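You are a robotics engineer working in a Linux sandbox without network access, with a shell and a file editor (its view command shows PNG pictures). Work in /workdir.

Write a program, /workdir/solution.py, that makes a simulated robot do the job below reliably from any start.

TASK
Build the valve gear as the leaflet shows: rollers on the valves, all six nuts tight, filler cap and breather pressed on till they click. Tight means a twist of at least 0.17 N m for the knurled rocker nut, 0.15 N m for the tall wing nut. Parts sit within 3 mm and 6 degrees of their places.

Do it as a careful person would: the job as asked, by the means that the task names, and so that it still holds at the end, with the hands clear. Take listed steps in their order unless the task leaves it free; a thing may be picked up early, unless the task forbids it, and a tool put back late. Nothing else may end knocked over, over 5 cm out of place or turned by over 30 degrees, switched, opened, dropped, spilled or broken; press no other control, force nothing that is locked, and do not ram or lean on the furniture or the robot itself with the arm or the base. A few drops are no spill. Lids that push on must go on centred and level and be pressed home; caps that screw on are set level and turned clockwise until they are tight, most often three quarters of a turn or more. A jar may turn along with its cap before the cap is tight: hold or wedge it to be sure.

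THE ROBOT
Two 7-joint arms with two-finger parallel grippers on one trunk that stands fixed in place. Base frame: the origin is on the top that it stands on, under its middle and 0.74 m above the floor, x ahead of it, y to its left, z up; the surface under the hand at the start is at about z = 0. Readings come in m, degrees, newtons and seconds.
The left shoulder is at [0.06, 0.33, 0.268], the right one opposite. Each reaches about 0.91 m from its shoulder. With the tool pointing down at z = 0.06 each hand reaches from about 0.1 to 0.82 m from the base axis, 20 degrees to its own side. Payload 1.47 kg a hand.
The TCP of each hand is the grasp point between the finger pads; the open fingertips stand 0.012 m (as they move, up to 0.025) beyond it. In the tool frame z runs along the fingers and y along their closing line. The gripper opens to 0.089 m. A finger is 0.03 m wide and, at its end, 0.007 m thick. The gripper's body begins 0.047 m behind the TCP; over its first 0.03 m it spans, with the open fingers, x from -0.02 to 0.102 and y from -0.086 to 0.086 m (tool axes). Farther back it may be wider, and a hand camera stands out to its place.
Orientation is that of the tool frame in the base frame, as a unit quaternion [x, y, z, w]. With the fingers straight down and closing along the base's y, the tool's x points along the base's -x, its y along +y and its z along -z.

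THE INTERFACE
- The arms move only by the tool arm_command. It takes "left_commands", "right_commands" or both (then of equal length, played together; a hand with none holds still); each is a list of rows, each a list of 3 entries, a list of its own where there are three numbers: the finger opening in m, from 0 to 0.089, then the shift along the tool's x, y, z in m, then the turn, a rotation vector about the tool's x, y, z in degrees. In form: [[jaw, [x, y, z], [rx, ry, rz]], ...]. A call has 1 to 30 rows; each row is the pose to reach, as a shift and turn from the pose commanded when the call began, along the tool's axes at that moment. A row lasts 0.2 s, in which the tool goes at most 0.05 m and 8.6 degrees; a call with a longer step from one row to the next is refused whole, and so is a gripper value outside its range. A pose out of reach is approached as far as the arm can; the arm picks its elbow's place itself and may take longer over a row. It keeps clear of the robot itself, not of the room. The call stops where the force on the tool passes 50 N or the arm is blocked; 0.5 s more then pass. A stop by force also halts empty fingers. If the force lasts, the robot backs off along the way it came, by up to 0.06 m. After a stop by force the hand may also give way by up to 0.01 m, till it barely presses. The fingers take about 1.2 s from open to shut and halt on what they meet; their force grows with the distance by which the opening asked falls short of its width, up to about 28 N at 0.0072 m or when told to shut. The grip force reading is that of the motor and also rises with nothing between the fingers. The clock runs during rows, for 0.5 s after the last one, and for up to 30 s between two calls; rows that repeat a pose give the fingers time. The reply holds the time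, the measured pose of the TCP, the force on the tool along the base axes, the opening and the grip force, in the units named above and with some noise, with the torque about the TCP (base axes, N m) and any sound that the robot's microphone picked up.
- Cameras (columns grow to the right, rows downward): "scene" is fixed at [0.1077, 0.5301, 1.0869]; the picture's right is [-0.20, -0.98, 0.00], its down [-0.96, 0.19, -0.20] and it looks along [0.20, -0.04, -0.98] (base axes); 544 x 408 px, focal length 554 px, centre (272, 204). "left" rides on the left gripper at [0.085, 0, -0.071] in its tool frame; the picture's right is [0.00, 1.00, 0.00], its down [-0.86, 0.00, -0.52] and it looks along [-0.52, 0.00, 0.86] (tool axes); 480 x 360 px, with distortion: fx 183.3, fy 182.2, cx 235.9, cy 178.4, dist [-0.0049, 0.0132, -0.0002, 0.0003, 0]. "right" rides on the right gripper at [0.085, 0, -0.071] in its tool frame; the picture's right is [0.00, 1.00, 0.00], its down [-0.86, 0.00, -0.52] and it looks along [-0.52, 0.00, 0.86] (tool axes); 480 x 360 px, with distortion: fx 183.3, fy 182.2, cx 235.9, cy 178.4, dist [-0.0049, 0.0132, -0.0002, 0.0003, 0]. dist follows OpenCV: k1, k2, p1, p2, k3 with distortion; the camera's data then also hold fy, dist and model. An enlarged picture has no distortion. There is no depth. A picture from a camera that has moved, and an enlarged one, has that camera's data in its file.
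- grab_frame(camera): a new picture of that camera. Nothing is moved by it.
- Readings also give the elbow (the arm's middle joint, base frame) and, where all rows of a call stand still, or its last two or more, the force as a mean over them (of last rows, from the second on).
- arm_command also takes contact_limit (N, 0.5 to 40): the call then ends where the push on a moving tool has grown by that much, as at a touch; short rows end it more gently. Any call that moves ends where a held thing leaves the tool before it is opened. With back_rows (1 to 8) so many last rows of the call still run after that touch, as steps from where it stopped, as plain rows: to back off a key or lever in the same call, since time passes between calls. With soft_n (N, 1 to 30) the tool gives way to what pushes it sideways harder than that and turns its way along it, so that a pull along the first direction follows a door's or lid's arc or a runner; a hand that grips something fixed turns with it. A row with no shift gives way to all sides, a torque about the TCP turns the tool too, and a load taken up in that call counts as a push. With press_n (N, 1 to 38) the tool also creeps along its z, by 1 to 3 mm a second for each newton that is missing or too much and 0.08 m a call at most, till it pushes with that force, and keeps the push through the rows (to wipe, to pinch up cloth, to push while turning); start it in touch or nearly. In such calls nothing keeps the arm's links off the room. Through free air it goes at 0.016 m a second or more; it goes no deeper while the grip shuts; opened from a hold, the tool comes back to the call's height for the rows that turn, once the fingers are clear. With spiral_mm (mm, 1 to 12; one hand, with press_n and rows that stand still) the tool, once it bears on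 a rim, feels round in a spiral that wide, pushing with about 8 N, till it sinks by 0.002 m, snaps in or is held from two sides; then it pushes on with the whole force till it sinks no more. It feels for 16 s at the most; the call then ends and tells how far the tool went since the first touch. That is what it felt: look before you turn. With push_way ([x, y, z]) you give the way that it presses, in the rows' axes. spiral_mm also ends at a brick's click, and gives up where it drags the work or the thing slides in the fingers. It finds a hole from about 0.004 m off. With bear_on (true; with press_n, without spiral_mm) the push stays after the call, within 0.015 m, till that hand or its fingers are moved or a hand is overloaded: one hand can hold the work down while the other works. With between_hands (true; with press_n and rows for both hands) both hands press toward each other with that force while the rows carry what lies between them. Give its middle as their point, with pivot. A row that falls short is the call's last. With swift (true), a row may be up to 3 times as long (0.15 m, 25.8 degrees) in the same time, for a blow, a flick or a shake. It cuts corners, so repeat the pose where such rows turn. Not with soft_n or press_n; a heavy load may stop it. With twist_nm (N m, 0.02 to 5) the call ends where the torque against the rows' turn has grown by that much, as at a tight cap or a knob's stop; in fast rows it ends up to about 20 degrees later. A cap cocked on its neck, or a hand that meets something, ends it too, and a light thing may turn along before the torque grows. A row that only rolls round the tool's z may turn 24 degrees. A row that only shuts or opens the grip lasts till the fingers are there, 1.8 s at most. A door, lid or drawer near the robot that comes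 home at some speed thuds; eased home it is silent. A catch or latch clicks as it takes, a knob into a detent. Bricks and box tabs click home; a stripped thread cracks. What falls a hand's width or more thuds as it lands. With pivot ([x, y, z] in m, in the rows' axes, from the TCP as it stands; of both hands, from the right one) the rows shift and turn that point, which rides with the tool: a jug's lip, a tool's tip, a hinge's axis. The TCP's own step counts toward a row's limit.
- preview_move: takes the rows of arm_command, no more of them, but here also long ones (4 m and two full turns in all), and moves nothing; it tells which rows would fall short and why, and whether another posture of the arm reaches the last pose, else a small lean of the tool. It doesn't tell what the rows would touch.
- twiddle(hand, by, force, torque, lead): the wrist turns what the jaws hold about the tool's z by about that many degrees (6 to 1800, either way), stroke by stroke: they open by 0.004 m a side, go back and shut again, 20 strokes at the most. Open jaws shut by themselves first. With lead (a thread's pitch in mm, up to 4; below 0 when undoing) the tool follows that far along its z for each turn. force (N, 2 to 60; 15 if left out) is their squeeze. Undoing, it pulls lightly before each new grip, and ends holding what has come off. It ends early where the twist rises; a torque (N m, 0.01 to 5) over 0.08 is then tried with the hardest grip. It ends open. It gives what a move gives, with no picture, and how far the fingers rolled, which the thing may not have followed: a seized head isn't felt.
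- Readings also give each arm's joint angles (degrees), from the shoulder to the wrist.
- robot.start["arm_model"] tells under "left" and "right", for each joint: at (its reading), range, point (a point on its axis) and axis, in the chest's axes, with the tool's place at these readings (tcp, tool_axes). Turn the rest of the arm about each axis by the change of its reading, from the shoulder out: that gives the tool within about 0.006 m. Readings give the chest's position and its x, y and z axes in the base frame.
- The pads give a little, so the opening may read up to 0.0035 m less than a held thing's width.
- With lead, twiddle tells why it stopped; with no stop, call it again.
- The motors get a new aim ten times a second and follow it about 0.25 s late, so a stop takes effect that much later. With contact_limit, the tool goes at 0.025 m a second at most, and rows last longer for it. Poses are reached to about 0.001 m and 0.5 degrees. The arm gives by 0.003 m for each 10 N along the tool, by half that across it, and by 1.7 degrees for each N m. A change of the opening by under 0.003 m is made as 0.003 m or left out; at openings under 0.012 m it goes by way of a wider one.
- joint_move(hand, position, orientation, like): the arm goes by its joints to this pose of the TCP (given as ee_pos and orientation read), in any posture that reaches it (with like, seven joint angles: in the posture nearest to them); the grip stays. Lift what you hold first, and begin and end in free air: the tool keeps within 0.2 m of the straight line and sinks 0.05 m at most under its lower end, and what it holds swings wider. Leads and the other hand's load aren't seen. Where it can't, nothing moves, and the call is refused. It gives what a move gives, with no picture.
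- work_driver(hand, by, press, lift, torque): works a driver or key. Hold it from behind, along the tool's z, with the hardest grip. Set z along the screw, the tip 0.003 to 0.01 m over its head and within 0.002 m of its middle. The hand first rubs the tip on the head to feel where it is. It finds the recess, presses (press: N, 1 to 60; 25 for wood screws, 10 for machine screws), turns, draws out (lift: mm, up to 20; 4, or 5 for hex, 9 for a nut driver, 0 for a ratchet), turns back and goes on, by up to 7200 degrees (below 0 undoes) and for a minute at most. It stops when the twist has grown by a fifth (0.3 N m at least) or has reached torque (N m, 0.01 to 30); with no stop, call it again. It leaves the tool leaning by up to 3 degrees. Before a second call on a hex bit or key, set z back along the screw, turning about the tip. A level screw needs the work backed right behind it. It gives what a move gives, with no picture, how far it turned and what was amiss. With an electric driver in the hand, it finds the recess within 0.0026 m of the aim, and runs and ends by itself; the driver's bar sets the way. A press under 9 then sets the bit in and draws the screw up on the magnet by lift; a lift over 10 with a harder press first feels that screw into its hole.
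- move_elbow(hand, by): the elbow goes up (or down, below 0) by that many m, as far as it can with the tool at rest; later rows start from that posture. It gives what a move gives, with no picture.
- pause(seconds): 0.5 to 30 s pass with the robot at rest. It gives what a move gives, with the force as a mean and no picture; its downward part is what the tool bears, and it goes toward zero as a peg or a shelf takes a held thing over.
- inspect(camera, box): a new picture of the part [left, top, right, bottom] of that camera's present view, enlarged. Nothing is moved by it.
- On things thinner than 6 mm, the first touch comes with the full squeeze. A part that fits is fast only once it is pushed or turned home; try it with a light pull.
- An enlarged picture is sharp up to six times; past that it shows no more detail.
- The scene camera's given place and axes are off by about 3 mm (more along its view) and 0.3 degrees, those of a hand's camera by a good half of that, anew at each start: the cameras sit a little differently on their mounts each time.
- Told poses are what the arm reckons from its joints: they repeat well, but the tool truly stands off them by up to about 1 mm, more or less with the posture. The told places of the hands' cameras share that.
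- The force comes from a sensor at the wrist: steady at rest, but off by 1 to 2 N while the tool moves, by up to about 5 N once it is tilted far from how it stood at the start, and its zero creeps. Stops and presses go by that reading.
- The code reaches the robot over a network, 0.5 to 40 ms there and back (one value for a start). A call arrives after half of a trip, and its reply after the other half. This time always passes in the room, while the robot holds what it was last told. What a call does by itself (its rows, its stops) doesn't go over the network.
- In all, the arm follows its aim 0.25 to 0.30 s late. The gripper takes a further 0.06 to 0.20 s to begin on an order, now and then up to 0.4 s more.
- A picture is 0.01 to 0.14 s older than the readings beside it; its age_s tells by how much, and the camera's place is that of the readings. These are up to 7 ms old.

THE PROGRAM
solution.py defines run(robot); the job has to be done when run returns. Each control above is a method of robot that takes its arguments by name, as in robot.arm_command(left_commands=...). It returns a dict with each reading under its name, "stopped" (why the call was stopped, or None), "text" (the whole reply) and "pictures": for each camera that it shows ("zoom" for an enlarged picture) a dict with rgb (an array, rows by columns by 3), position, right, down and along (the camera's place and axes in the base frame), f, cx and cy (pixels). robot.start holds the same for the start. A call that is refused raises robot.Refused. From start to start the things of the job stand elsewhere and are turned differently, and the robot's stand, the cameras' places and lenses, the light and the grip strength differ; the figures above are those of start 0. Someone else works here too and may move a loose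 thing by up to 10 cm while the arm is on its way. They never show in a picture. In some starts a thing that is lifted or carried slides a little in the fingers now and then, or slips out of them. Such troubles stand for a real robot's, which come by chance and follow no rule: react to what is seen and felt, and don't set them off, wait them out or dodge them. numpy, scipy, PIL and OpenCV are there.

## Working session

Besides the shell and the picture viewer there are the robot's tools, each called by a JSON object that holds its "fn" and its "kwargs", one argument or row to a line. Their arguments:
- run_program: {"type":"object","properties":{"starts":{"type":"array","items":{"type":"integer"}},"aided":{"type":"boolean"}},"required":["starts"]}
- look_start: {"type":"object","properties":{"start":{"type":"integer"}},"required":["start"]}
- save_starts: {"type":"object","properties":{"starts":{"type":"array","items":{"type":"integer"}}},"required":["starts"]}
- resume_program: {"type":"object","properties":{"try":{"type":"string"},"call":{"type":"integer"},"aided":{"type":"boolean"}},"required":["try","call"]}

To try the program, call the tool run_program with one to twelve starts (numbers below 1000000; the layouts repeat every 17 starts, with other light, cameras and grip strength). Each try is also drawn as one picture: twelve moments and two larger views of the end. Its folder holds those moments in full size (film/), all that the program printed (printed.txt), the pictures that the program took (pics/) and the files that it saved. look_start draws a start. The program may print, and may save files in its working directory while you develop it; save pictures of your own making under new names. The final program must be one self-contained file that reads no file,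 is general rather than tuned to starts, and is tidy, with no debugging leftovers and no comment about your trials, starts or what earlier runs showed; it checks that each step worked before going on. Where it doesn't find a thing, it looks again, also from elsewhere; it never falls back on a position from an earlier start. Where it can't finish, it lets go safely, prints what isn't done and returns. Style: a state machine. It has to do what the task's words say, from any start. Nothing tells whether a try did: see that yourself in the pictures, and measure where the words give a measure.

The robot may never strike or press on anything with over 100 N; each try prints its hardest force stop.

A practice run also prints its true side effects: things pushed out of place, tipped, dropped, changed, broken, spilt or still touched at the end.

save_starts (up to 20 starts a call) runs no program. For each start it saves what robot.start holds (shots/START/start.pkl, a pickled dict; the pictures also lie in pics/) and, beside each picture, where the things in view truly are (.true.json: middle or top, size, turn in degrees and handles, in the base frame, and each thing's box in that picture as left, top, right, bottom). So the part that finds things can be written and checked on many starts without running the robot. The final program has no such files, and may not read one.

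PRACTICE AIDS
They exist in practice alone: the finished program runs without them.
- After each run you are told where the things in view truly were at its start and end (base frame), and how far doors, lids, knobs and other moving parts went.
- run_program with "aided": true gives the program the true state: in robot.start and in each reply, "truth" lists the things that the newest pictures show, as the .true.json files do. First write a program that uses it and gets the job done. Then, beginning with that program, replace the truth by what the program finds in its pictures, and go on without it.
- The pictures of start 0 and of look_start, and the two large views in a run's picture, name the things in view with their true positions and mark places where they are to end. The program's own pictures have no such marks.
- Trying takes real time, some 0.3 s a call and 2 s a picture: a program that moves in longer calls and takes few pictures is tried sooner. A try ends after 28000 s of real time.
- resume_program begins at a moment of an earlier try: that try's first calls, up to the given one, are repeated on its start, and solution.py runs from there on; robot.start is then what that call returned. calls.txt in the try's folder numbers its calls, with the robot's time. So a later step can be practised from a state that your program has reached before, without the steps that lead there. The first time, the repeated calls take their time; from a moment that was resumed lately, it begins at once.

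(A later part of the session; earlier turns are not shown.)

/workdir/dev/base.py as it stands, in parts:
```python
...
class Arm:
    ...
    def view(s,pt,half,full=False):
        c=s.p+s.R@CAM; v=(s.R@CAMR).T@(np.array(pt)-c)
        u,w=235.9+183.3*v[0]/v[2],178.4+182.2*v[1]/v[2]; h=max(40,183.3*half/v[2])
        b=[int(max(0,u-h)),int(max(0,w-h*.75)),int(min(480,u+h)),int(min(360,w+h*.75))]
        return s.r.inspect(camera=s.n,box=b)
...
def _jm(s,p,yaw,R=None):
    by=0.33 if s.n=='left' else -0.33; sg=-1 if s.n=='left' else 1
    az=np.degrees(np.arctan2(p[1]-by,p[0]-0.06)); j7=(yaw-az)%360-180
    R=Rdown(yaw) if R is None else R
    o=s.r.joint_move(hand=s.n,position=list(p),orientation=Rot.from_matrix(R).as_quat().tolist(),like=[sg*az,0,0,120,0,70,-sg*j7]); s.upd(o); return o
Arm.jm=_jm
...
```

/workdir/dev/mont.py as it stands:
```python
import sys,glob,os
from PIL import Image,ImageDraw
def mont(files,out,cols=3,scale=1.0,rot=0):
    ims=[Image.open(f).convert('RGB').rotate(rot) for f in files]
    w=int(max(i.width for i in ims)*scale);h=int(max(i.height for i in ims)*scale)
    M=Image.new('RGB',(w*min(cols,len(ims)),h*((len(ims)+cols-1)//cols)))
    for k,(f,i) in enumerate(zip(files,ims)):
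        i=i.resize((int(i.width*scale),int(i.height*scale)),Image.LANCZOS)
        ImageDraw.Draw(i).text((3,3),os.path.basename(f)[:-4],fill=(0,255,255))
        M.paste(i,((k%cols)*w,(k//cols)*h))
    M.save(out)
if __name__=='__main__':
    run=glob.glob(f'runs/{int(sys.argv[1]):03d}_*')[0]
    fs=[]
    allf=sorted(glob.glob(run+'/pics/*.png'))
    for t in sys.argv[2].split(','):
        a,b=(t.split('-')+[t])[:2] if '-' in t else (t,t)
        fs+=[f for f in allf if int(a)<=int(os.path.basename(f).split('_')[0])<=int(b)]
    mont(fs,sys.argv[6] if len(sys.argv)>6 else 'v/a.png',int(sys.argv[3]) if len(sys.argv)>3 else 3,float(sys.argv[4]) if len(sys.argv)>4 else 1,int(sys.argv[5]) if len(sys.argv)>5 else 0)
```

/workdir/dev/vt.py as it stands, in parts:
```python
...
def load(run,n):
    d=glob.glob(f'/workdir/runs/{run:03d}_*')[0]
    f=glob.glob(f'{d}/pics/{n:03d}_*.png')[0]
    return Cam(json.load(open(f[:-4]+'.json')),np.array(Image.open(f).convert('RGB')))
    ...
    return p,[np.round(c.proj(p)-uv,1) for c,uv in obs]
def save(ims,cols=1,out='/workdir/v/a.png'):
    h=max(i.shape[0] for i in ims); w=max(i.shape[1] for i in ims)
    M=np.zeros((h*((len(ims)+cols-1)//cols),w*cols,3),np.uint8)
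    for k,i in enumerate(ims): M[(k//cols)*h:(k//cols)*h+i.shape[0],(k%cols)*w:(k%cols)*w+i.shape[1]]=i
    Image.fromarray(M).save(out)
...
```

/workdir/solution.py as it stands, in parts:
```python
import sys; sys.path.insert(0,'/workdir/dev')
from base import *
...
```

```bash
mkdir -p /workdir/dev/src && cd /workdir/dev/src && cat > 10_math.py <<'E'
"""Builds the valve gear shown on the leaflet.

The hand camera finds every part by fitting its known shape to the edges in the pictures.
A state machine takes the parts in the leaflet's order through: find, pick, fit, fasten, check.
Lengths are in metres and angles in degrees, except in the tables of shapes (millimetres).
"""
import itertools
from dataclasses import dataclass, field
from functools import cached_property, lru_cache

import cv2
import numpy as np
from scipy.spatial.transform import Rotation

MM = 0.001
X, Y, Z = np.eye(3)


# ---------------------------------------------------------------- poses (4 x 4 matrices)

def pose(place=(0, 0, 0), axes=None):
    T = np.eye(4)
    T[:3, 3] = place
    if axes is not None:
        T[:3, :3] = axes
    return T


def spin(vector):
    """The rotation matrix of a rotation vector in degrees."""
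    return Rotation.from_rotvec(vector, degrees=True).as_matrix()


def spin_of(axes):
    return Rotation.from_matrix(axes[:3, :3]).as_rotvec(degrees=True)


def turn(axis, degrees):
    return pose(axes=spin(axis * degrees))


def shift(x=0.0, y=0.0, z=0.0):
    return pose((x, y, z))


def inverse(T):
    return pose(-T[:3, :3].T @ T[:3, 3], T[:3, :3].T)


def carry(T, points):
    return np.asarray(points) @ T[:3, :3].T + T[:3, 3]


def nudge(T, step, about):
    """T after a shift step[:3] and a turn step[3:] (radians) about a point."""
    R = Rotation.from_rotvec(step[3:]).as_matrix()
    return pose(about + step[:3] - R @ about, R) @ T


def unit(v):
    return v / np.maximum(np.linalg.norm(v, axis=-1, keepdims=True), 1e-12)


def span(a, b=0.0):
    return float(np.linalg.norm(np.subtract(a, b)))


def wrap(degrees):
    return (degrees + 180) % 360 - 180


def yaw_of(T):
    return float(np.degrees(np.arctan2(T[1, 0], T[0, 0])))


def angle(a, b):
    return float(np.degrees(np.arccos(np.clip(unit(a) @ unit(b), -1, 1))))


def tilt_of(T):
    return angle(T[:3, 2], Z)


def tool_down(yaw, pitch=0.0):
    """The tool pointing down with its camera towards yaw; a positive pitch lifts the camera's side."""
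    return turn(Z, yaw) @ turn(Y, -pitch) @ turn(X, 180)
E
cat > 20_shapes.py <<'E'


# ---------------------------------------------------------------- solids and shapes

@dataclass
class Solid:
    """A rounded rectangle drawn out along its own z; a cylinder when the rounding is full."""
    T: np.ndarray
    half: np.ndarray
    radius: float
    colour: str


def block(xs, ys, zs, colour, radius=0.0):
    ends = np.array([xs, ys, zs], float) * MM
    return Solid(pose(ends.mean(1)), np.abs(ends[:, 1] - ends[:, 0]) / 2, radius * MM, colour)


def slab(x, y, length, width, zs, colour, radius=0.0):
    return block((x - length / 2, x + length / 2), (y - width / 2, y + width / 2), zs, colour, radius)


def drum(x, y, diameter, zs, colour):
    return slab(x, y, diameter, diameter, zs, colour, diameter / 2)


def moved(T, solid):
    return Solid(T @ solid.T, solid.half, solid.radius, solid.colour)


class Solids:
    """Many solids as arrays, for distances and lines of sight."""

    def __init__(self, frames, half, radius, opaque):
        self.frames, self.half, self.radius, self.opaque = frames, half, radius, opaque

    @staticmethod
    def of(solids):
        return Solids(np.array([s.T for s in solids]).reshape(-1, 4, 4),
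                      np.array([s.half for s in solids]).reshape(-1, 3),
                      np.array([s.radius for s in solids]), np.array([s.colour != "clear" for s in solids], bool))

    def __add__(self, other):
        return Solids(*(np.concatenate([getattr(self, k), getattr(other, k)])
                        for k in ("frames", "half", "radius", "opaque")))

    def __getitem__(self, which):
        return Solids(self.frames[which], self.half[which], self.radius[which], self.opaque[which])

    def __len__(self):
        return len(self.radius)

    def at(self, T):
        return Solids(T @ self.frames, self.half, self.radius, self.opaque)

    def local(self, points):
        return (points[None] - self.frames[:, None, :3, 3]) @ self.frames[:, :3, :3]

    def distances(self, points):
        """Signed distance from each solid (rows) to each point (columns)."""
        q = np.abs(self.local(points)) - self.half[:, None]
        r = self.radius[:, None]
        u, v, w = q[..., 0] + r, q[..., 1] + r, q[..., 2]
        flat = np.hypot(np.maximum(u, 0), np.maximum(v, 0)) + np.minimum(np.maximum(u, v), 0) - r
        return np.hypot(np.maximum(flat, 0), np.maximum(w, 0)) + np.minimum(np.maximum(flat, w), 0)

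    def distance(self, points):
        if not len(self):
            return np.full(len(points), np.inf)
        return self.distances(points).min(0)

    def near(self, points, within):
        return self[self.distances(np.atleast_2d(points)).min(1) < within] if len(self) else self

    def hide(self, points, eye, own=None):
        """Which points are hidden from the eye; own[i] is a solid that does not count for point i."""
        if not len(self) or not len(points):
            return np.zeros(len(points), bool)
        middle = self.frames[:, :3, 3] - eye
        rays = unit(points - eye)
        along = middle @ rays.T
        close = (middle ** 2).sum(1)[:, None] - along ** 2 < (self.half ** 2).sum(1)[:, None]
        s, p = np.nonzero(close & self.opaque[:, None])
        if own is not None:
            s, p = s[own[p] != s], p[own[p] != s]
        axes = self.frames[s, :3, :3]
        start = np.einsum("ni,nij->nj", points[p] - self.frames[s, :3, 3], axes)
        way = np.einsum("ni,nij->nj", eye - points[p], axes) + 1e-12
        is_round = self.radius[s] > 0.99 * self.half[s, :2].max(1)
        half = self.half[s] - 0.2 * MM - np.outer(np.where(is_round, 0, 0.2 * self.radius[s]), (1, 1, 0))
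        a, b = (-half - start) / way, (half - start) / way
        enter, leave = np.maximum(np.minimum(a, b).max(1), 0), np.minimum(np.maximum(a, b).min(1), 1)
        t = np.clip(-(start * way)[:, :2].sum(1) / (way[:, :2] ** 2).sum(1), enter, leave)
        off_axis = np.linalg.norm((start + t[:, None] * way)[:, :2], axis=1)
        hit = (enter < leave) & (~is_round | (off_axis < half[:, 0]))
        return np.bincount(p[hit], minlength=len(points)) > 0


def outline(solid, step):
    """Points round a solid's cross-section, about a step apart, and the outward normals there."""
    a, b = solid.half[:2] - solid.radius
    points, normals = [], []
    for k, (sx, sy) in enumerate(((1, 1), (-1, 1), (-1, -1), (1, -1))):
        n = int(np.ceil(np.pi / 2 * solid.radius / step))
        for t in (k + (np.arange(n) + 0.5) / max(n, 1)) * np.pi / 2:
            normals.append(np.array([np.cos(t), np.sin(t), 0]))
            points.append(np.array([sx * a, sy * b, 0]) + solid.radius * normals[-1])
        normal = np.round(spin(Z * 90 * (k + 1)) @ X)
        length = 2 * (b if k % 2 else a)
        n = int(round(length / step))
        for t in (np.arange(n) + 0.5) / max(n, 1):
            normals.append(normal)
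            points.append(np.array([sx * a, sy * b, 0]) + solid.radius * normal + t * length * np.cross(Z, normal))
    return np.array(points), np.array(normals)


def spread(half, step):
    n = max(1, int(round(2 * half / step)))
    return ((np.arange(n) + 0.5) / n * 2 - 1) * half


class Shape:
    """Solids and the rims of their holes, sampled into edge points and skin points.

    holes: (x, y, z, diameter, +1 or -1 for the way that the face looks), in millimetres.
    """

    def __init__(self, solids, holes=(), step=1.5):
        self.list, self.solids, self.step = solids, Solids.of(solids), step * MM
        self.holes = np.array(holes, float).reshape(-1, 5) * (MM, MM, MM, MM, 1)

    @cached_property
    def edges(self):
        """Rows of: point, tangent, the normals of the two faces that meet there, is-smooth, solid's index."""
        rows = []

        def add(T, point, tangent, one, other, smooth, index):
            parts = np.broadcast_arrays(point, tangent, one, other)
            rows.append(np.column_stack([carry(T, parts[0])] + [v @ T[:3, :3].T for v in parts[1:]]
                                        + [np.tile((smooth, index), (len(parts[0]), 1))]))

        for i, s in enumerate(self.list):
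            if s.colour == "clear":
                continue
            points, normals = outline(s, self.step)
            for side in (-1, 1):
                add(s.T, points + side * s.half[2] * Z, np.cross(Z, normals), normals, side * Z, 0, i)
            heights = np.outer(spread(s.half[2], self.step), Z)
            facet = 10 if s.radius else 90
            for t in np.arange(facet / 2, 360, facet):
                normal, one, other = (spin(Z * (t + d)) @ X for d in (0, -facet / 2, facet / 2))
                foot = np.sign(normal) * (s.half - s.radius) + s.radius * normal
                add(s.T, foot * (1, 1, 0) + heights, Z, one, other, s.radius > 0, i)
        for x, y, z, diameter, side in self.holes:
            points, normals = outline(drum(0, 0, diameter / MM, (0, 0), ""), self.step)
            add(shift(x, y, z), points, np.cross(Z, normals), side * Z, side * Z, 0, -1)
        rows = np.vstack(rows)
        point, one, other = rows[:, :3], rows[:, 6:9], rows[:, 9:12]
        buried = self.solids.distance(point) < -0.1 * MM
        flush = np.zeros(len(rows), bool)
        for a, b in ((one, other), (other, one)):
            flush |= ((self.solids.distance(point + 0.2 * MM * (a - b)) < 0) & (rows[:, 13] >= 0)
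                      & (self.solids.distance(point + 0.2 * MM * (a + b)) > 0) & (rows[:, 12] == 0)
                      & (self.solids.distance(point + 0.2 * MM * (b - a)) > 0))
        return rows[~buried & ~flush]

    @cached_property
    def skin(self):
        """Points on the outer surface, their normals, colours and solids' indices."""
        points, normals, owners = [], [], []
        step = 1.4 * self.step
        for i, s in enumerate(self.list):
            rim, out = outline(s, step)
            grid = np.array([(x, y, 0) for x in spread(s.half[0], step) for y in spread(s.half[1], step)])
            grid = grid[self.solids[[i]].distance(carry(s.T, grid)) < 0]
            faces = [(rim + z * Z, out) for z in spread(s.half[2], step)]
            faces += [(grid + side * s.half[2] * Z, np.tile(side * Z, (len(grid), 1))) for side in (-1, 1)]
            for p, n in faces:
                points.append(carry(s.T, p))
                normals.append(n @ s.T[:3, :3].T)
                owners.append(np.full(len(p), i))
        points, normals, owners = np.vstack(points), np.vstack(normals), np.concatenate(owners)
        keep = self.solids.distance(points + 0.2 * MM * normals) > 0
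        for x, y, z, diameter, _ in self.holes:
            keep &= (np.hypot(points[:, 0] - x, points[:, 1] - y) > diameter / 2) | (abs(points[:, 2] - z) > 0.1 * MM)
        colours = np.array([s.colour for s in self.list])[owners]
        return points[keep], normals[keep], colours[keep], owners[keep]

    @cached_property
    def cloud(self):
        """Points all over the surface, corners included, for collision checks."""
        return np.vstack([self.skin[0], self.edges[self.edges[:, 12] == 0, :3]])

    @cached_property
    def centre(self):
        return (self.cloud.min(0) + self.cloud.max(0)) / 2

    @cached_property
    def reach(self):
        return float(np.linalg.norm(self.cloud - self.centre, axis=1).max())

    def edges_seen(self, T, eye, others=None):
        """Points and tangents of the edges that an eye sees when the shape is at T."""
        e, own_eye = self.edges, carry(inverse(T), eye)
        sight = own_eye - e[:, :3]
        one, other = (e[:, 6:9] * sight).sum(1) > 0, (e[:, 9:12] * sight).sum(1) > 0
        e = e[np.where(e[:, 12] > 0, one != other, one | other)]
        e = e[~self.solids.hide(e[:, :3], own_eye, e[:, 13])]
        points, tangents = carry(T, e[:, :3]), e[:, 3:6] @ T[:3, :3].T
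        seen = ~others.hide(points, eye) if others is not None else slice(None)
        return points[seen], tangents[seen]

    def skin_seen(self, T, eye, others=None):
        """Points, colours and weights (the share of their area that faces the eye) of the skin in view."""
        points, normals, colours, owners = self.skin
        own_eye = carry(inverse(T), eye)
        facing = (normals * unit(own_eye - points)).sum(1)
        seen = np.nonzero((facing > 0.15) & (colours != "clear"))[0]
        seen = seen[~self.solids.hide(points[seen], own_eye, owners[seen])]
        if others is not None:
            seen = seen[~others.hide(carry(T, points[seen]), eye)]
        return carry(T, points[seen]), colours[seen], facing[seen]
E
cat > 30_tables.py <<'E'


# ---------------------------------------------------------------- the things of the job (millimetres)
# A part's frame has its origin in the middle of its underside and z up as it is fitted.
# The station's frame is the head's: on the bench under its middle, the pushrods towards +x.

VALVES = (-60, -20, 20, 60)
END_STUDS = (-96, 96)

ROD = Shape([drum(0, 0, 8, (0, 70), "steel")])
GUIDE = Shape([slab(0, 0, 16, 58, (0, 10), "cream", 4)],
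              [(0, y, z, 9, side) for y in (-20, 20) for z, side in ((0, -1), (10, 1))])
ROCKER = Shape([block((-21, 30), (-7.5, 7.5), (6, 16), "gold"),
                *(block((-10, 10), (s * 7.5, s * 10.5), (0, 16), "gold") for s in (-1, 1)),
                *(block((-30, -21), (s * 4.5, s * 7.5), (6, 16), "gold") for s in (-1, 1)),
                moved(shift(-26 * MM, 0, 11 * MM) @ turn(X, 90), drum(0, 0, 10, (-4, 4), "steel")),
                drum(25, 0, 8.6, (16, 19.5), "black")],
               [(0, 0, 16, 9, 1), (0, 0, 6, 9, -1)])
NUT = Shape([drum(0, 0, 22, (4, 15), "black"), drum(0, 0, 13.5, (0, 4), "black")],
            [(0, 0, 15, 9, 1), (0, 0, 0, 9, -1)], 1.2)
GASKET = Shape([*(block((s * 39, s * 47), (-76, 76), (0, 4), "cork") for s in (-1, 1)),
                *(block((-47, 47), (s * 76, s * 106), (0, 4), "cork") for s in (-1, 1))],
               [(0, y, z, 7, side) for y in END_STUDS for z, side in ((0, -1), (4, 1))], 2.5)
COVER = Shape([*(block((-47, 47), (s * 78, s * 106), (0, 5), "red") for s in (-1, 1)),
               *(block((s * 41, s * 47), (-78, 78), (0, 5), "red") for s in (-1, 1)),
               slab(0, 0, 84, 158, (5, 63), "clear"),
               *(block((s * 39, s * 43), (-80, 80), (60, 64), "red") for s in (-1, 1)),
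               *(block((-39, 39), (s * 76, s * 80), (60, 64), "red") for s in (-1, 1)),
               drum(0, 0, 28, (64, 86), "red"), drum(0, -52, 14, (64, 75), "red")],
              [(0, y, 5, 7, 1) for y in END_STUDS], 2.5)
WING_NUT = Shape([drum(0, 0, 14, (0, 10), "steel"), drum(0, 0, 10, (10, 64), "steel"),
                  slab(0, 0, 40, 8, (64, 80), "steel")])
CAP = Shape([drum(0, 0, 37.4, (0, 16), "yellow")], [(0, 0, 0, 28, -1)])
BREATHER = Shape([drum(0, 0, 17.5, (0, 11), "black"), drum(0, 0, 24, (11, 29), "blue"),
                  drum(0, 0, 24, (29, 33), "steel")])

HEAD = Shape([slab(0, 0, 120, 230, (0, 4), "dark", 4), slab(0, 0, 96, 214, (4, 50), "steel", 8),
              *(slab(0, y, 14, 14, (50, 84), "steel") for y in VALVES),
              *(drum(0, y, 8, (84, 107), "steel") for y in VALVES),
              *(drum(-25, y, 20, (50, 77), "blue") for y in VALVES),
              *(drum(-25, y, 22, (77, 80), "black") for y in VALVES),
              *(drum(-25, y, 7, (80, 84), "steel") for y in VALVES),
              *(drum(0, y, 6, (50, 75), "steel") for y in END_STUDS)],
             [(25, y, 50, 8.8, 1) for y in VALVES], 2.5)
HOLDER = Shape([slab(0, -221, 125, 158, (0, 22), "dark", 4)], step=3)
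TRAY = Shape([slab(5, 221, 140, 157, (0, 4), "dark", 4),
              *(slab(40, 221 + y, 44, 14, (4, 12), "cream") for y in VALVES),
              *(drum(40, 221 + y, 6, (12, 22), "steel") for y in VALVES),
              *(drum(-36, 221 + y, 6, (4, 12), "steel") for y in VALVES)], step=2.5)
RACK = Shape([slab(160, 186, 100, 224, (0, 4), "dark", 4),
              *(slab(160, 186 + y, 94, 10, (4, 12), "cream") for y in (-85, 85)),
              *(drum(160, 186 + y, 5, (12, 22), "steel") for y in END_STUDS)], step=2.5)
E
cat > 40_vision.py <<'E'


# ---------------------------------------------------------------- pictures

class Picture:
    """A picture with its camera. `mount` corrects the told camera frame; `hand` is what the gripper hides."""

    def __init__(self, data, mount=None, hand=None):
        self.rgb, self.hand = np.asarray(data["rgb"], np.uint8), hand
        u, _, vt = np.linalg.svd(np.array([data["right"], data["down"], data["along"]], float).T)
        self.told = pose(data["position"], u @ vt)
        self.T = self.told if mount is None else self.told @ mount
        self.f = np.array([data["f"], data.get("fy", data["f"])], float)
        self.middle = np.array([data["cx"], data["cy"]], float) - 0.5
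        self.dist = data.get("dist")
        self.size = np.array(self.rgb.shape[1::-1])

    @property
    def eye(self):
        return self.T[:3, 3]

    def project(self, points):
        v = (np.asarray(points) - self.eye) @ self.T[:3, :3]
        xy = v[..., :2] / np.maximum(v[..., 2:], 1e-3)
        if self.dist is not None:
            r2 = np.minimum((xy ** 2).sum(-1, keepdims=True), 4.0)
            xy = xy * (1 + r2 * (self.dist[0] + r2 * self.dist[1]))
        return xy * self.f + self.middle

    def ray(self, pixel):
        return unit(self.T[:3, :3] @ np.append((np.asarray(pixel) - self.middle) / self.f, 1))

    def inside(self, pixels, border=3):
        return ((pixels >= border) & (pixels <= self.size - 1 - border)).all(-1)

    def scale(self, point):
        """Pixels to the metre at that point."""
        return self.f[0] / max((point - self.eye) @ self.T[:3, 2], 0.02)

    def blockers(self, others):
        if self.hand is None or others is None:
            return others if self.hand is None else self.hand
        return others + self.hand

    @cached_property
    def tones(self):
        """The picture on a logarithmic scale, on which edges count alike in light and in shade."""
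        return np.log(cv2.GaussianBlur(self.rgb.astype(np.float32), (0, 0), 0.9) + 18)

    def outline(self, shape, T, others=None):
        """The shape's visible edge points, their pixels and the edges' normals in the picture."""
        points, tangents = shape.edges_seen(T, self.eye, self.blockers(others))
        pixels = self.project(points)
        along = self.project(points + 0.1 * MM * tangents) - pixels
        keep = self.inside(pixels) & (np.linalg.norm(along, axis=1) > 0.02 * MM * self.scale(T[:3, 3]))
        return points[keep], pixels[keep], unit(along[keep]) @ np.array([[0, 1], [-1, 0]])

    def edges_across(self, pixels, normals, tolerance):
        """For each pixel, the offset along its normal of the likeliest edge, and a weight from 0 to 1."""
        n = int(np.clip(np.ceil(2.5 * tolerance) + 2, 4, 30))
        offsets = np.arange(-n, n + 1) * max(1.0, 2.5 * tolerance / (n - 2))
        line = pixels[:, None] + offsets[:, None] * normals[:, None]
        aside = 1.5 * normals[:, None, ::-1] * (1, -1)
        left, middle, right = (sample(self.tones, line + k * aside) for k in (-1, 0, 1))
        profile = (left + middle + right) / 3
        across = np.linalg.norm(profile[:, 2:] - profile[:, :-2], axis=2) / (offsets[2] - offsets[0])
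        along = np.linalg.norm(right - left, axis=2)[:, 2:-2] / 3
        before, peak, after = across[:, :-2], across[:, 1:-1], across[:, 2:]
        where = offsets[2:-2] + (offsets[1] - offsets[0]) * np.clip(
            0.5 * (before - after) / np.minimum(before - 2 * peak + after, -1e-9), -0.5, 0.5)
        strength = (peak >= before) & (peak > after)
        strength = strength * peak ** 2 / (peak ** 2 + EDGE_CONTRAST ** 2 + 3 * along ** 2)
        merit = strength * (peak + 1e-9) ** 0.25 * np.exp(-0.5 * (where / tolerance) ** 2)
        best = np.arange(len(pixels)), merit.argmax(1)
        return where[best], strength[best] * np.exp(-0.5 * (where[best] / tolerance) ** 2)


EDGE_CONTRAST = 0.04


def sample(image, pixels):
    at = np.asarray(pixels, np.float32)
    return cv2.remap(image, at[..., 0], at[..., 1], cv2.INTER_LINEAR, borderMode=cv2.BORDER_REPLICATE)


# ---------------------------------------------------------------- fitting a shape to pictures

def edge_equations(picture, shape, T, others, tolerance):
    """Normal equations for a small move of the shape about its centre, the edges' weights summed, and their count."""
    centre = carry(T, shape.centre)
    points, pixels, normals = picture.outline(shape, T, others)
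    if len(points) < 6:
        return np.zeros((6, 6)), np.zeros(6), 0.0, 0
    scale = picture.scale(centre)
    offsets, weights = picture.edges_across(pixels, normals, max(tolerance * scale, 0.9))
    slope = np.stack([((picture.project(points + 1e-5 * a) - pixels) * normals).sum(1) for a in (X, Y, Z)], 1) / 1e-5
    J = np.hstack([slope, np.cross(points - centre, slope)])
    noise = max(0.5, 0.2 * MM * scale) ** 2 * max(1.0, len(points) / 40)
    return (J.T * weights) @ J / noise, (J.T * weights) @ offsets / noise, weights.sum(), len(points)


def stiffness(slack, axes=np.eye(3)):
    """The weight of a belief that a pose is right to within slack (3 lengths in mm, 3 angles) along some axes."""
    B = np.kron(np.eye(2), axes[:3, :3])
    return B @ np.diag(1 / np.append(np.array(slack[:3]) * MM, np.radians(slack[3:])) ** 2) @ B.T


def difference(T, start, shape):
    return np.append(carry(T, shape.centre) - carry(start, shape.centre), np.radians(spin_of(T @ inverse(start))))


def refine(pictures, shape, T, belief, others=None, prior=None, tolerances=(1.5, 1.0, 0.7, 0.5, 0.35, 0.35)):
    """Moves the shape from T till its edges lie on those in the pictures; gives the pose and the share that fit."""
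    prior = T if prior is None else prior
    share = 0.0
    for tolerance in tolerances:
        A, b, found, count = (sum(v) for v in zip(*(edge_equations(p, shape, T, others, tolerance * MM)
                                                    for p in pictures)))
        step = np.linalg.solve(A + belief, b - belief @ difference(T, prior, shape))
        T = nudge(T, step, carry(T, shape.centre))
        share = found / max(count, 25)
    return T, share
E
cat > /workdir/dev/build.py <<'E'
import glob,sys,re
def source(debug=True,upto='99'):
    out=''
    for f in sorted(glob.glob('/workdir/dev/src/[0-9]*.py')):
        if f.split('/')[-1][:2]<=upto: out+=open(f).read()
    if not debug: out=''.join(l for l in out.splitlines(True) if '#DBG' not in l)
    return out
if __name__=='__main__':
    a=sys.argv[1:]
    if a and a[0]=='final': open('/workdir/solution.py','w').write(source(False))
    elif a and a[0]=='lib': open('/workdir/dev/lib.py','w').write(source())
    elif a: open('/workdir/solution.py','w').write(source()+'\n\n'+open(a[0]).read())
    else: open('/workdir/solution.py','w').write(source())
E
cat > /workdir/dev/dv.py <<'E'
import sys,json,glob,pickle,time
sys.path.insert(0,'/workdir/dev')
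import build
exec(compile(build.source(),'/workdir/dev/lib.py','exec'))
open('/workdir/dev/lib.py','w').write(build.source())
from PIL import Image
np.set_printoptions(precision=4,suppress=True,linewidth=170)
def rundir(run): return glob.glob(f'/workdir/runs/{run:03d}_*')[0]
def raw(run,n):
    f=glob.glob(f'{rundir(run)}/pics/{n:03d}_*.png')[0]
    d=json.load(open(f[:-4]+'.json')); d['rgb']=np.array(Image.open(f).convert('RGB')); return d
def load(run,n,mount=None): return Picture(raw(run,n),mount)
def overlay(p,items,k=2,gain=1,crop=None,others=None):
    im=p.rgb if gain==1 else (255*(p.rgb/255.)**(1/gain)).astype(np.uint8)
    im=cv2.resize(im,None,fx=k,fy=k,interpolation=cv2.INTER_CUBIC); allp=[]
    for j,(s,T) in enumerate(items):
        _,px,n=p.outline(s,T,others); allp.append(px)
        for u in (px+0.5)*k-0.5: cv2.circle(im,tuple(np.round(u*16).astype(int).tolist()),14,[(0,255,255),(255,0,255),(0,255,0)][j%3],-1,cv2.LINE_AA,4)
    if crop is not None and len(np.vstack(allp)):
        a=np.vstack(allp); lo=np.maximum(0,(a.min(0)-crop)*k).astype(int); hi=((a.max(0)+crop)*k).astype(int); im=im[lo[1]:hi[1],lo[0]:hi[0]]
    return im
def save(ims,cols=1,out='/workdir/v/a.png',cell=None,labels=None):
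    if cell: ims=[cv2.resize(i,None,fx=min(cell[0]/i.shape[1],cell[1]/i.shape[0]),fy=min(cell[0]/i.shape[1],cell[1]/i.shape[0]),interpolation=cv2.INTER_AREA) for i in ims]
    h=max(i.shape[0] for i in ims); w=max(i.shape[1] for i in ims); cols=min(cols,len(ims))
    M=np.zeros((h*((len(ims)+cols-1)//cols),w*cols,3),np.uint8)
    for k,i in enumerate(ims):
        M[(k//cols)*h:(k//cols)*h+i.shape[0],(k%cols)*w:(k%cols)*w+i.shape[1]]=i
        if labels: cv2.putText(M,str(labels[k]),((k%cols)*w+3,(k//cols)*h+13),cv2.FONT_HERSHEY_SIMPLEX,0.42,(0,255,255),1,cv2.LINE_AA)
    Image.fromarray(M).save(out)
def show(T): return f'({T[0,3]*1e3:.1f},{T[1,3]*1e3:.1f},{T[2,3]*1e3:.1f}) yaw {yaw_of(T):.1f} tilt {tilt_of(T):.1f}'
E
cd /workdir; ls runs/004_start12/pics runs/006_start12/pics runs/007_start12/pics | grep png | tr '\n' ' '; python3 dev/mont.py 4 0-999 6 0.5
```

```text
000_left.png 000_right.png 000_scene.png 003_zoom.png 004_zoom.png 005_zoom.png 006_zoom.png 007_zoom.png 011_zoom.png 012_zoom.png 013_zoom.png 016_zoom.png 017_zoom.png 018_zoom.png 022_zoom.png 023_zoom.png 024_zoom.png 027_zoom.png 028_zoom.png 029_zoom.png 033_zoom.png 034_zoom.png 035_zoom.png 038_zoom.png 039_zoom.png 040_zoom.png 044_zoom.png 048_zoom.png 051_zoom.png 055_zoom.png 059_zoom.png 062_zoom.png 000_left.png 000_right.png 000_scene.png 006_zoom.png 011_zoom.png 016_zoom.png 021_zoom.png 026_zoom.png 031_zoom.png 036_zoom.png 041_zoom.png 046_zoom.png 050_zoom.png 055_zoom.png 060_zoom.png 065_zoom.png 070_zoom.png 075_zoom.png 080_zoom.png 085_zoom.png 090_zoom.png 094_zoom.png 099_zoom.png 104_zoom.png 000_left.png 000_right.png 000_scene.png 007_zoom.png 010_zoom.png 012_zoom.png 015_zoom.png 023_zoom.png 029_zoom.png 033_zoom.png 037_zoom.png 052_zoom.png 058_zoom.png 062_zoom.png 066_zoom.png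 081_zoom.png 087_zoom.png 091_zoom.png 094_zoom.png 109_zoom.png 115_zoom.png 118_zoom.png 122_zoom.png 136_zoom.png 142_zoom.png 145_zoom.png 148_zoom.png 
```

View /workdir/v/a.png

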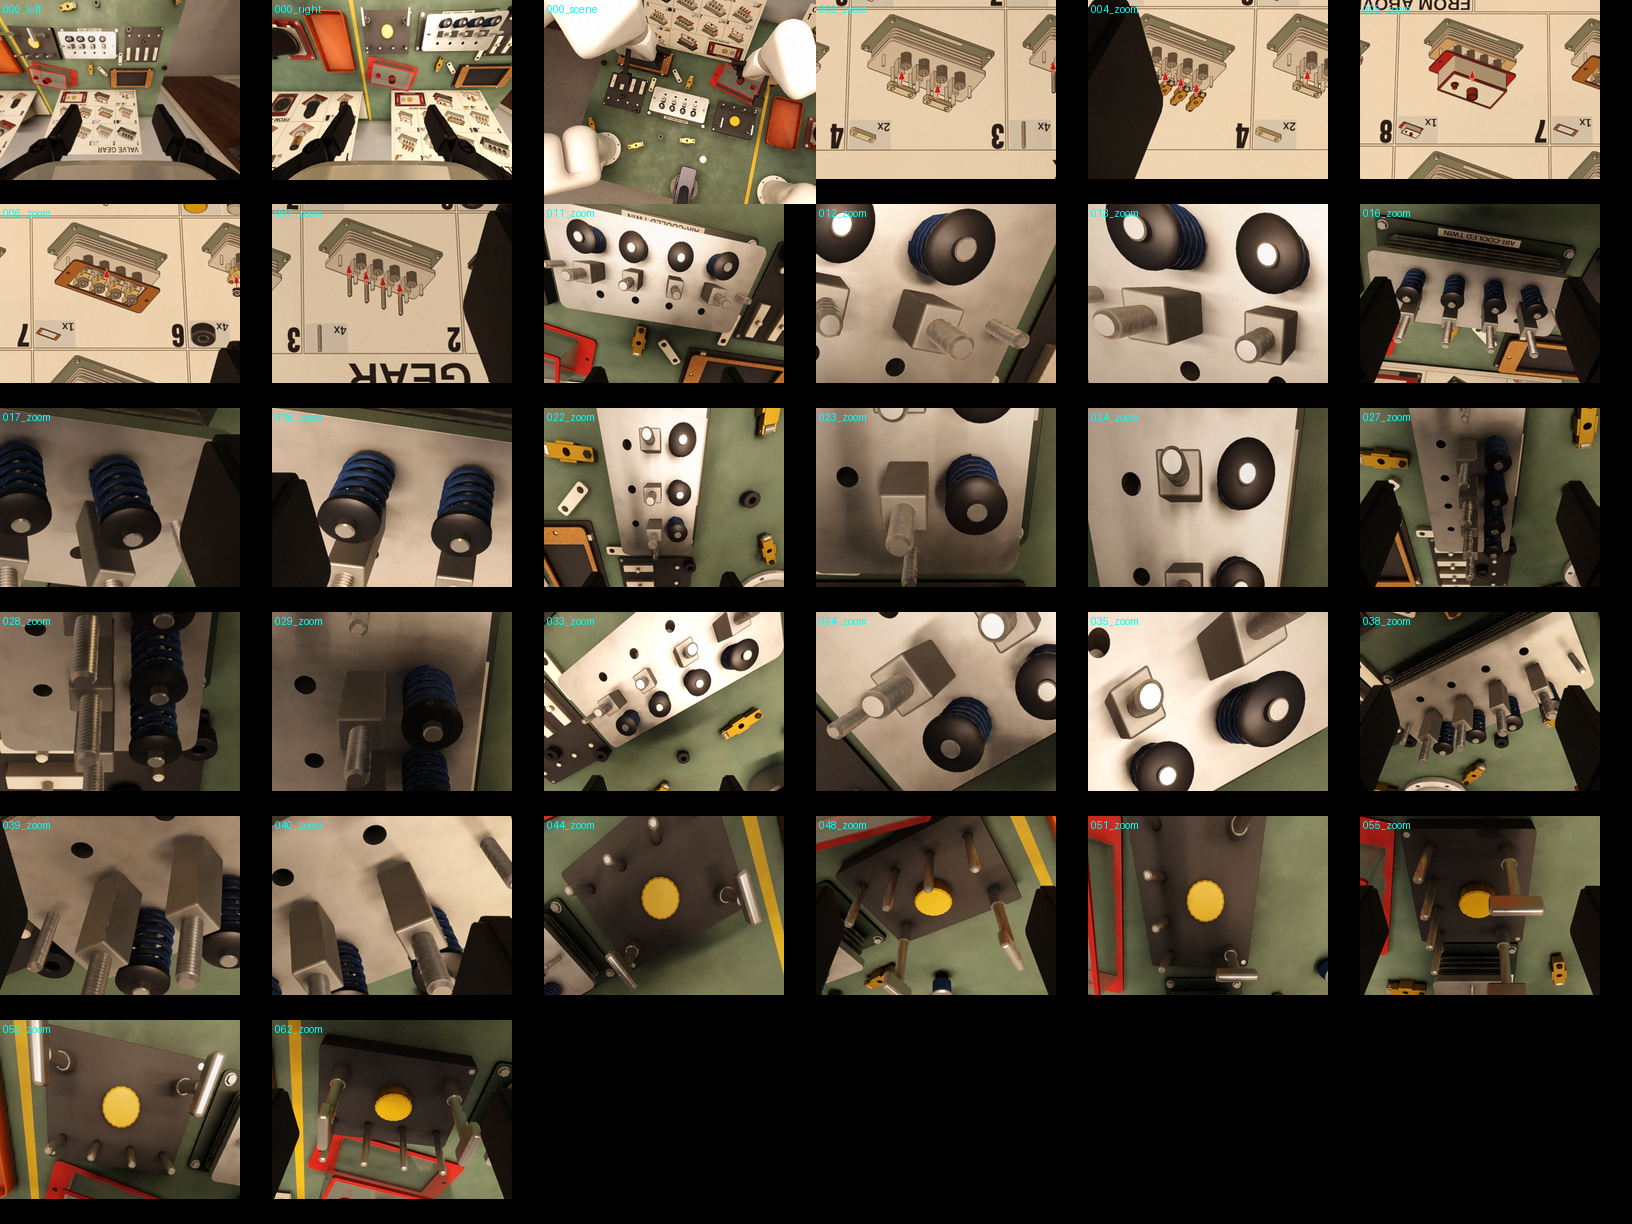

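```bash
cd /workdir; cat > /tmp/t1.py <<'E'
from dv import *
H=shift(0.29,0.092,0); ims=[]
for n in (11,16,22,33,38,13):
    p=load(4,n); t=time.time(); T,s=refine([p],HEAD,H,stiffness((5,5,5,1,1,1))); print(n,show(T),round(s,2),round(time.time()-t,2)); ims.append(overlay(p,[(HEAD,T)],1.5,1.3))
save(ims,2)
E
PYTHONPATH=dev python3 /tmp/t1.py
```

```text
Traceback (most recent call last):
  File "/tmp/t1.py", line 1, in <module>
    from dv import *
  File "/workdir/dev/dv.py", line 4, in <module>
    exec(compile(build.source(),'/workdir/dev/lib.py','exec'))
    ~~~~^^^^^^^^^^^^^^^^^^^^^^^^^^^^^^^^^^^^^^^^^^^^^^^^^^^^^^
  File "/workdir/dev/lib.py", line 11, in <module>
    d=json.load(open(f[:-4]+'.json')); d['rgb']=np.array(Image.open(f).convert('RGB')); return d
    ^^^^^^
ModuleNotFoundError: No module named 'cv2'
```

View /workdir/v/a.png

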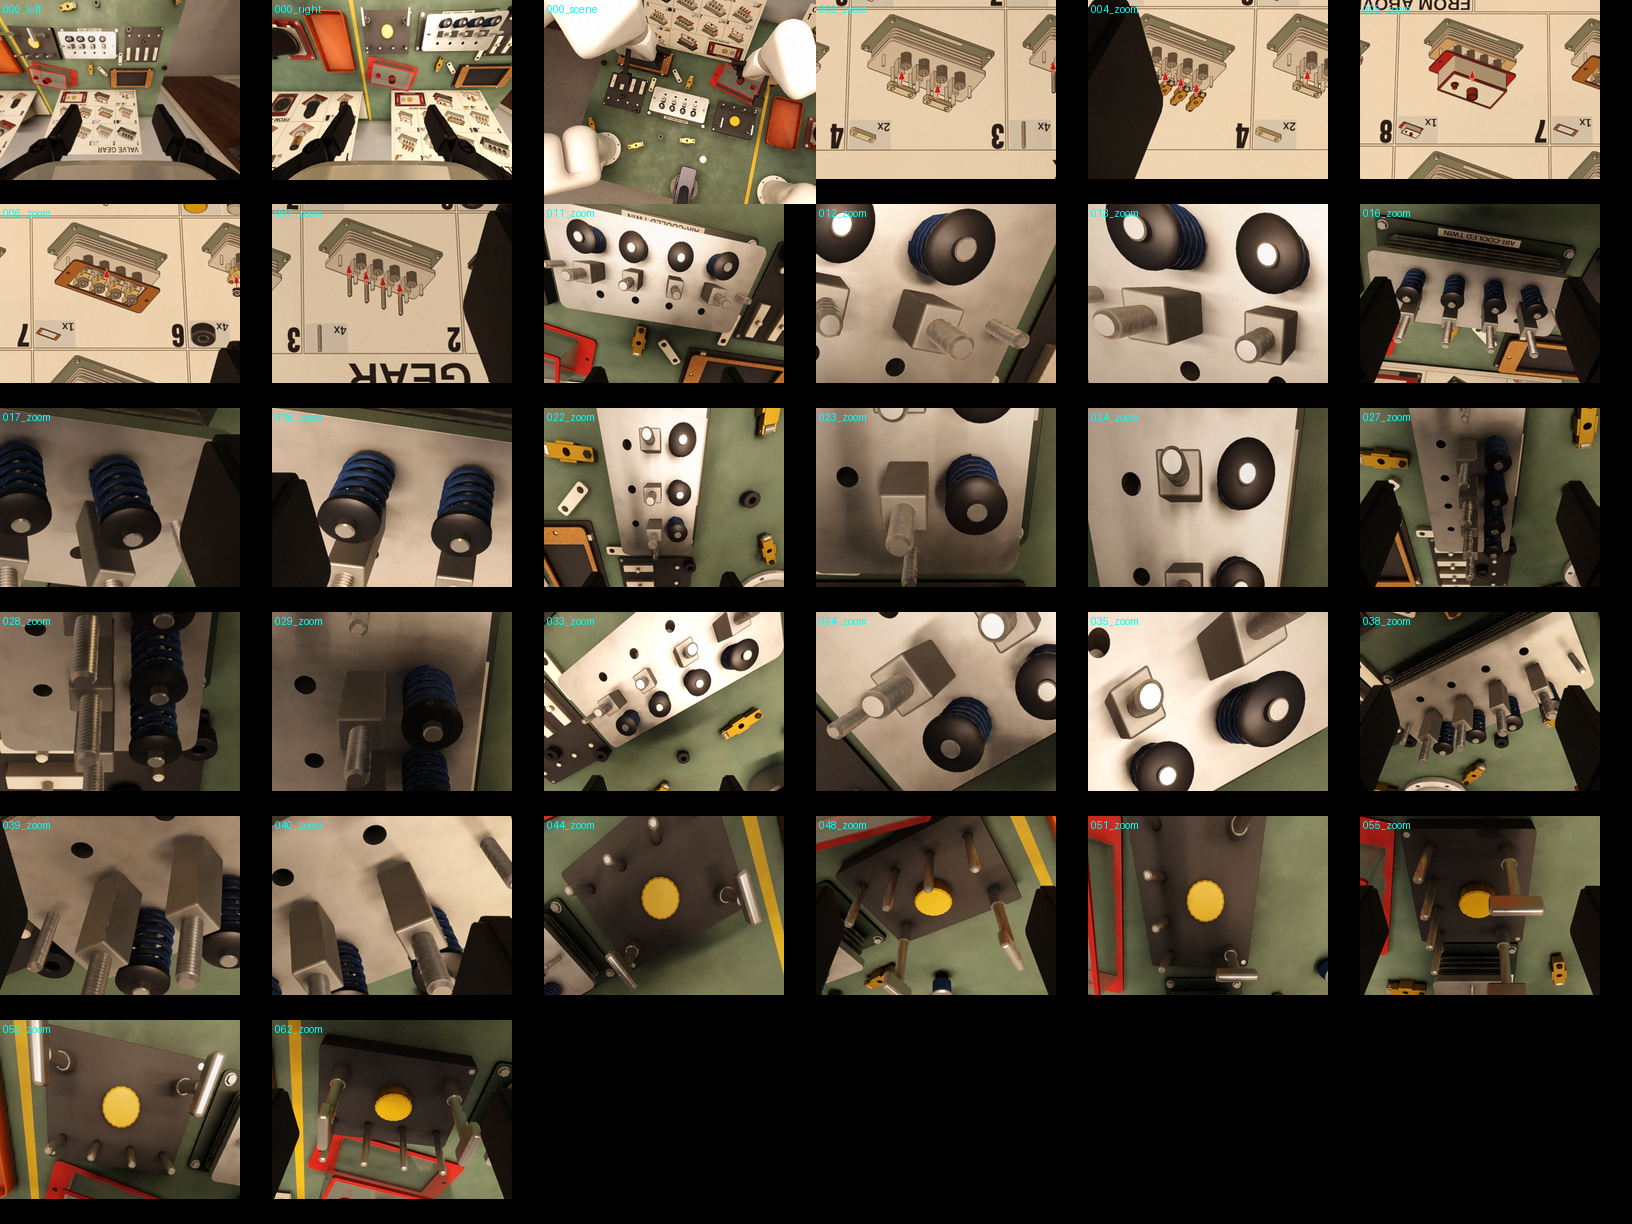

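```bash
cd /workdir; cat > py <<'E'
#!/bin/bash
rm -f /workdir/v/a.png
PYTHONPATH=/workdir/dev:$PYTHONPATH exec python3 "$@"
E
chmod +x py; ./py /tmp/t1.py
```

```text
11 (288.9,90.8,2.1) yaw -0.0 tilt 0.1 0.61 0.21
16 (290.4,91.2,0.7) yaw 0.1 tilt 0.7 0.51 0.04
22 (291.5,89.3,3.6) yaw -0.5 tilt 1.0 0.47 0.03
33 (294.2,91.8,2.1) yaw 0.1 tilt 2.1 0.31 0.03
38 (289.6,91.9,1.1) yaw 1.2 tilt 2.0 0.31 0.04
13 (289.2,89.9,0.2) yaw 0.1 tilt 0.6 0.59 0.03
```

View /workdir/v/a.png

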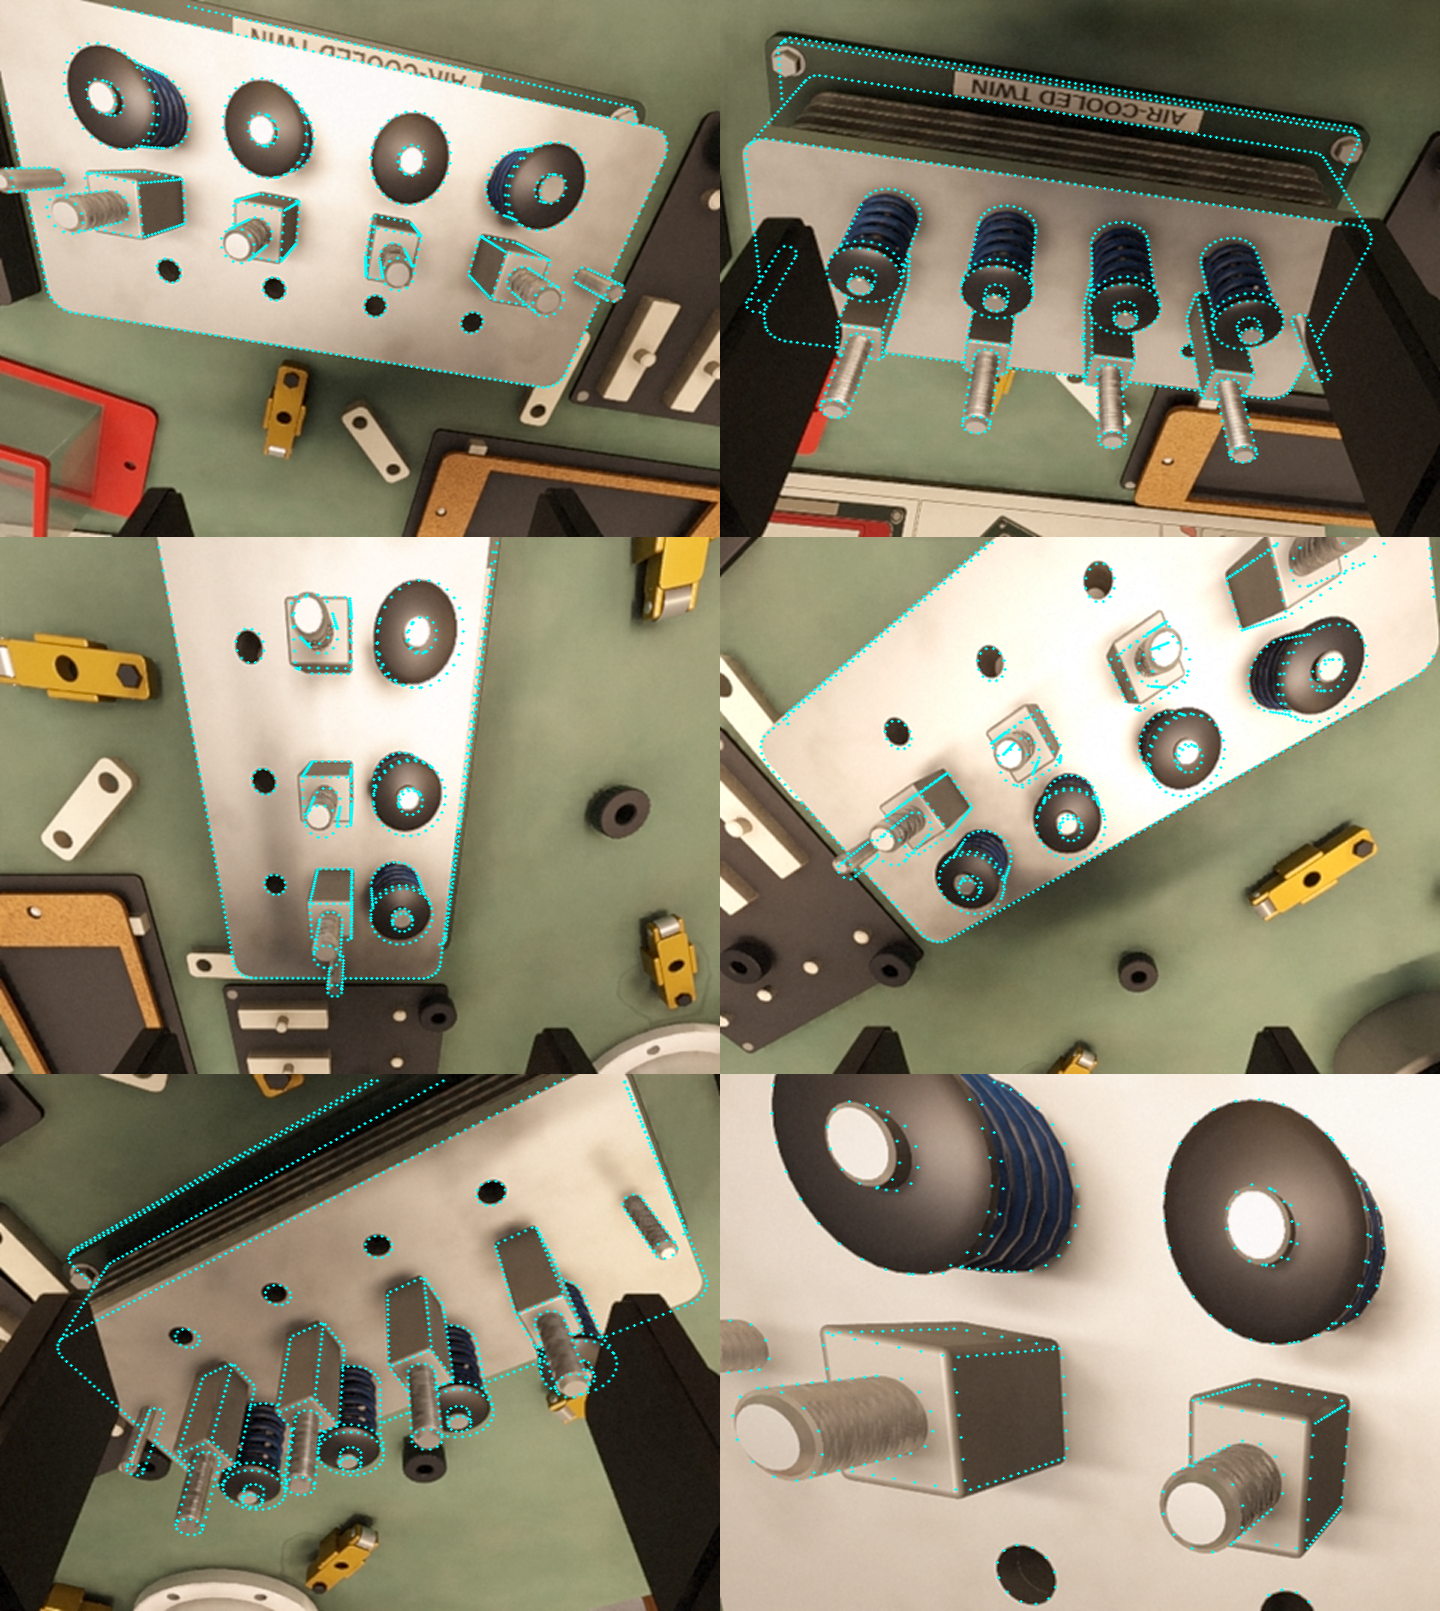

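```bash
cd /workdir; cat >> dev/src/30_tables.py <<'E'
LEAFLET = Shape([moved(shift(0.245, 0, 0) @ turn(Y, 25), block((0, 6), (-200, 200), (0, 330), "cream"))], step=10)


# ---------------------------------------------------------------- the gripper (tool frame)

CAMERA = pose((0.085, 0, -0.071), spin(Y * -31.2) @ spin(Z * 90))
WIDEST = 0.089


def fingertip(opening):
    """How far the fingertips stand beyond the TCP."""
    return np.sqrt(0.0547 ** 2 - (opening / 2 - 0.0088) ** 2) - 0.0294


def strut(a, b, width, thickness):
    """A link of the gripper between two points (y, z)."""
    (ya, za), (yb, zb) = a, b
    lean = np.degrees(np.arctan2(ya - yb, zb - za))
    return moved(shift(0, ya * MM, za * MM) @ turn(X, lean),
                 slab(0, 0, width, thickness, (-4, span(a, b) + 4), "black"))


@lru_cache(maxsize=None)
def gripper(opening_mm, shut_to_mm=None):
    """The gripper's solids; with shut_to_mm, all that its fingers sweep while they shut that far."""
    half, tip = opening_mm / 2, fingertip(opening_mm * MM) / MM
    inner = half if shut_to_mm is None else shut_to_mm / 2
    solids = [block((-24, 35), (-54, 54), (-150, -46), "steel"), block((-58, -24), (-35, 35), (-150, -78), "black"),
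              drum(0, 0, 90, (-290, -150), "steel"), block((66, 103), (-20, 20), (-112, -54), "clear"),
              block((35, 70), (-20, 20), (-150, -95), "clear")]
    for s in (-1, 1):
        solids += [block((-15, 15), (s * inner, s * (half + 7)), (tip - 38, tip), "black"),
                   block((-8, 8), (s * (half + 7), s * (half + 13.5)), (tip - 45, tip - 8), "black"),
                   strut((s * (half + 8), tip - 44), (s * (half + 44), tip - 68), 22, 16),
                   strut((s * (half + 8), tip - 44), (s * 20, -68), 26, 12)]
    return Solids.of(solids)
E
cat > /tmp/t2.py <<'E'
from dv import *
TR=pickle.load(open('/workdir/dev/truth.pkl','rb')); ims=[]
for s in (3,5,8,9,11,16):
    st=pickle.load(open(f'/workdir/shots/{s}/start.pkl','rb')); p=Picture(st['pictures']['scene']); H=shift(*TR[s]['H'],0)
    ims.append(overlay(p,[(LEAFLET,H),(HEAD,H),(TRAY,H),(RACK,H),(HOLDER,H)],1.4))
save(ims,2)
print(CAMERA)
E
./py /tmp/t2.py
```

```text
[[ 0.     -0.8554 -0.518   0.085 ]
 [ 1.      0.      0.      0.    ]
 [ 0.     -0.518   0.8554 -0.071 ]
 [ 0.      0.      0.      1.    ]]
```

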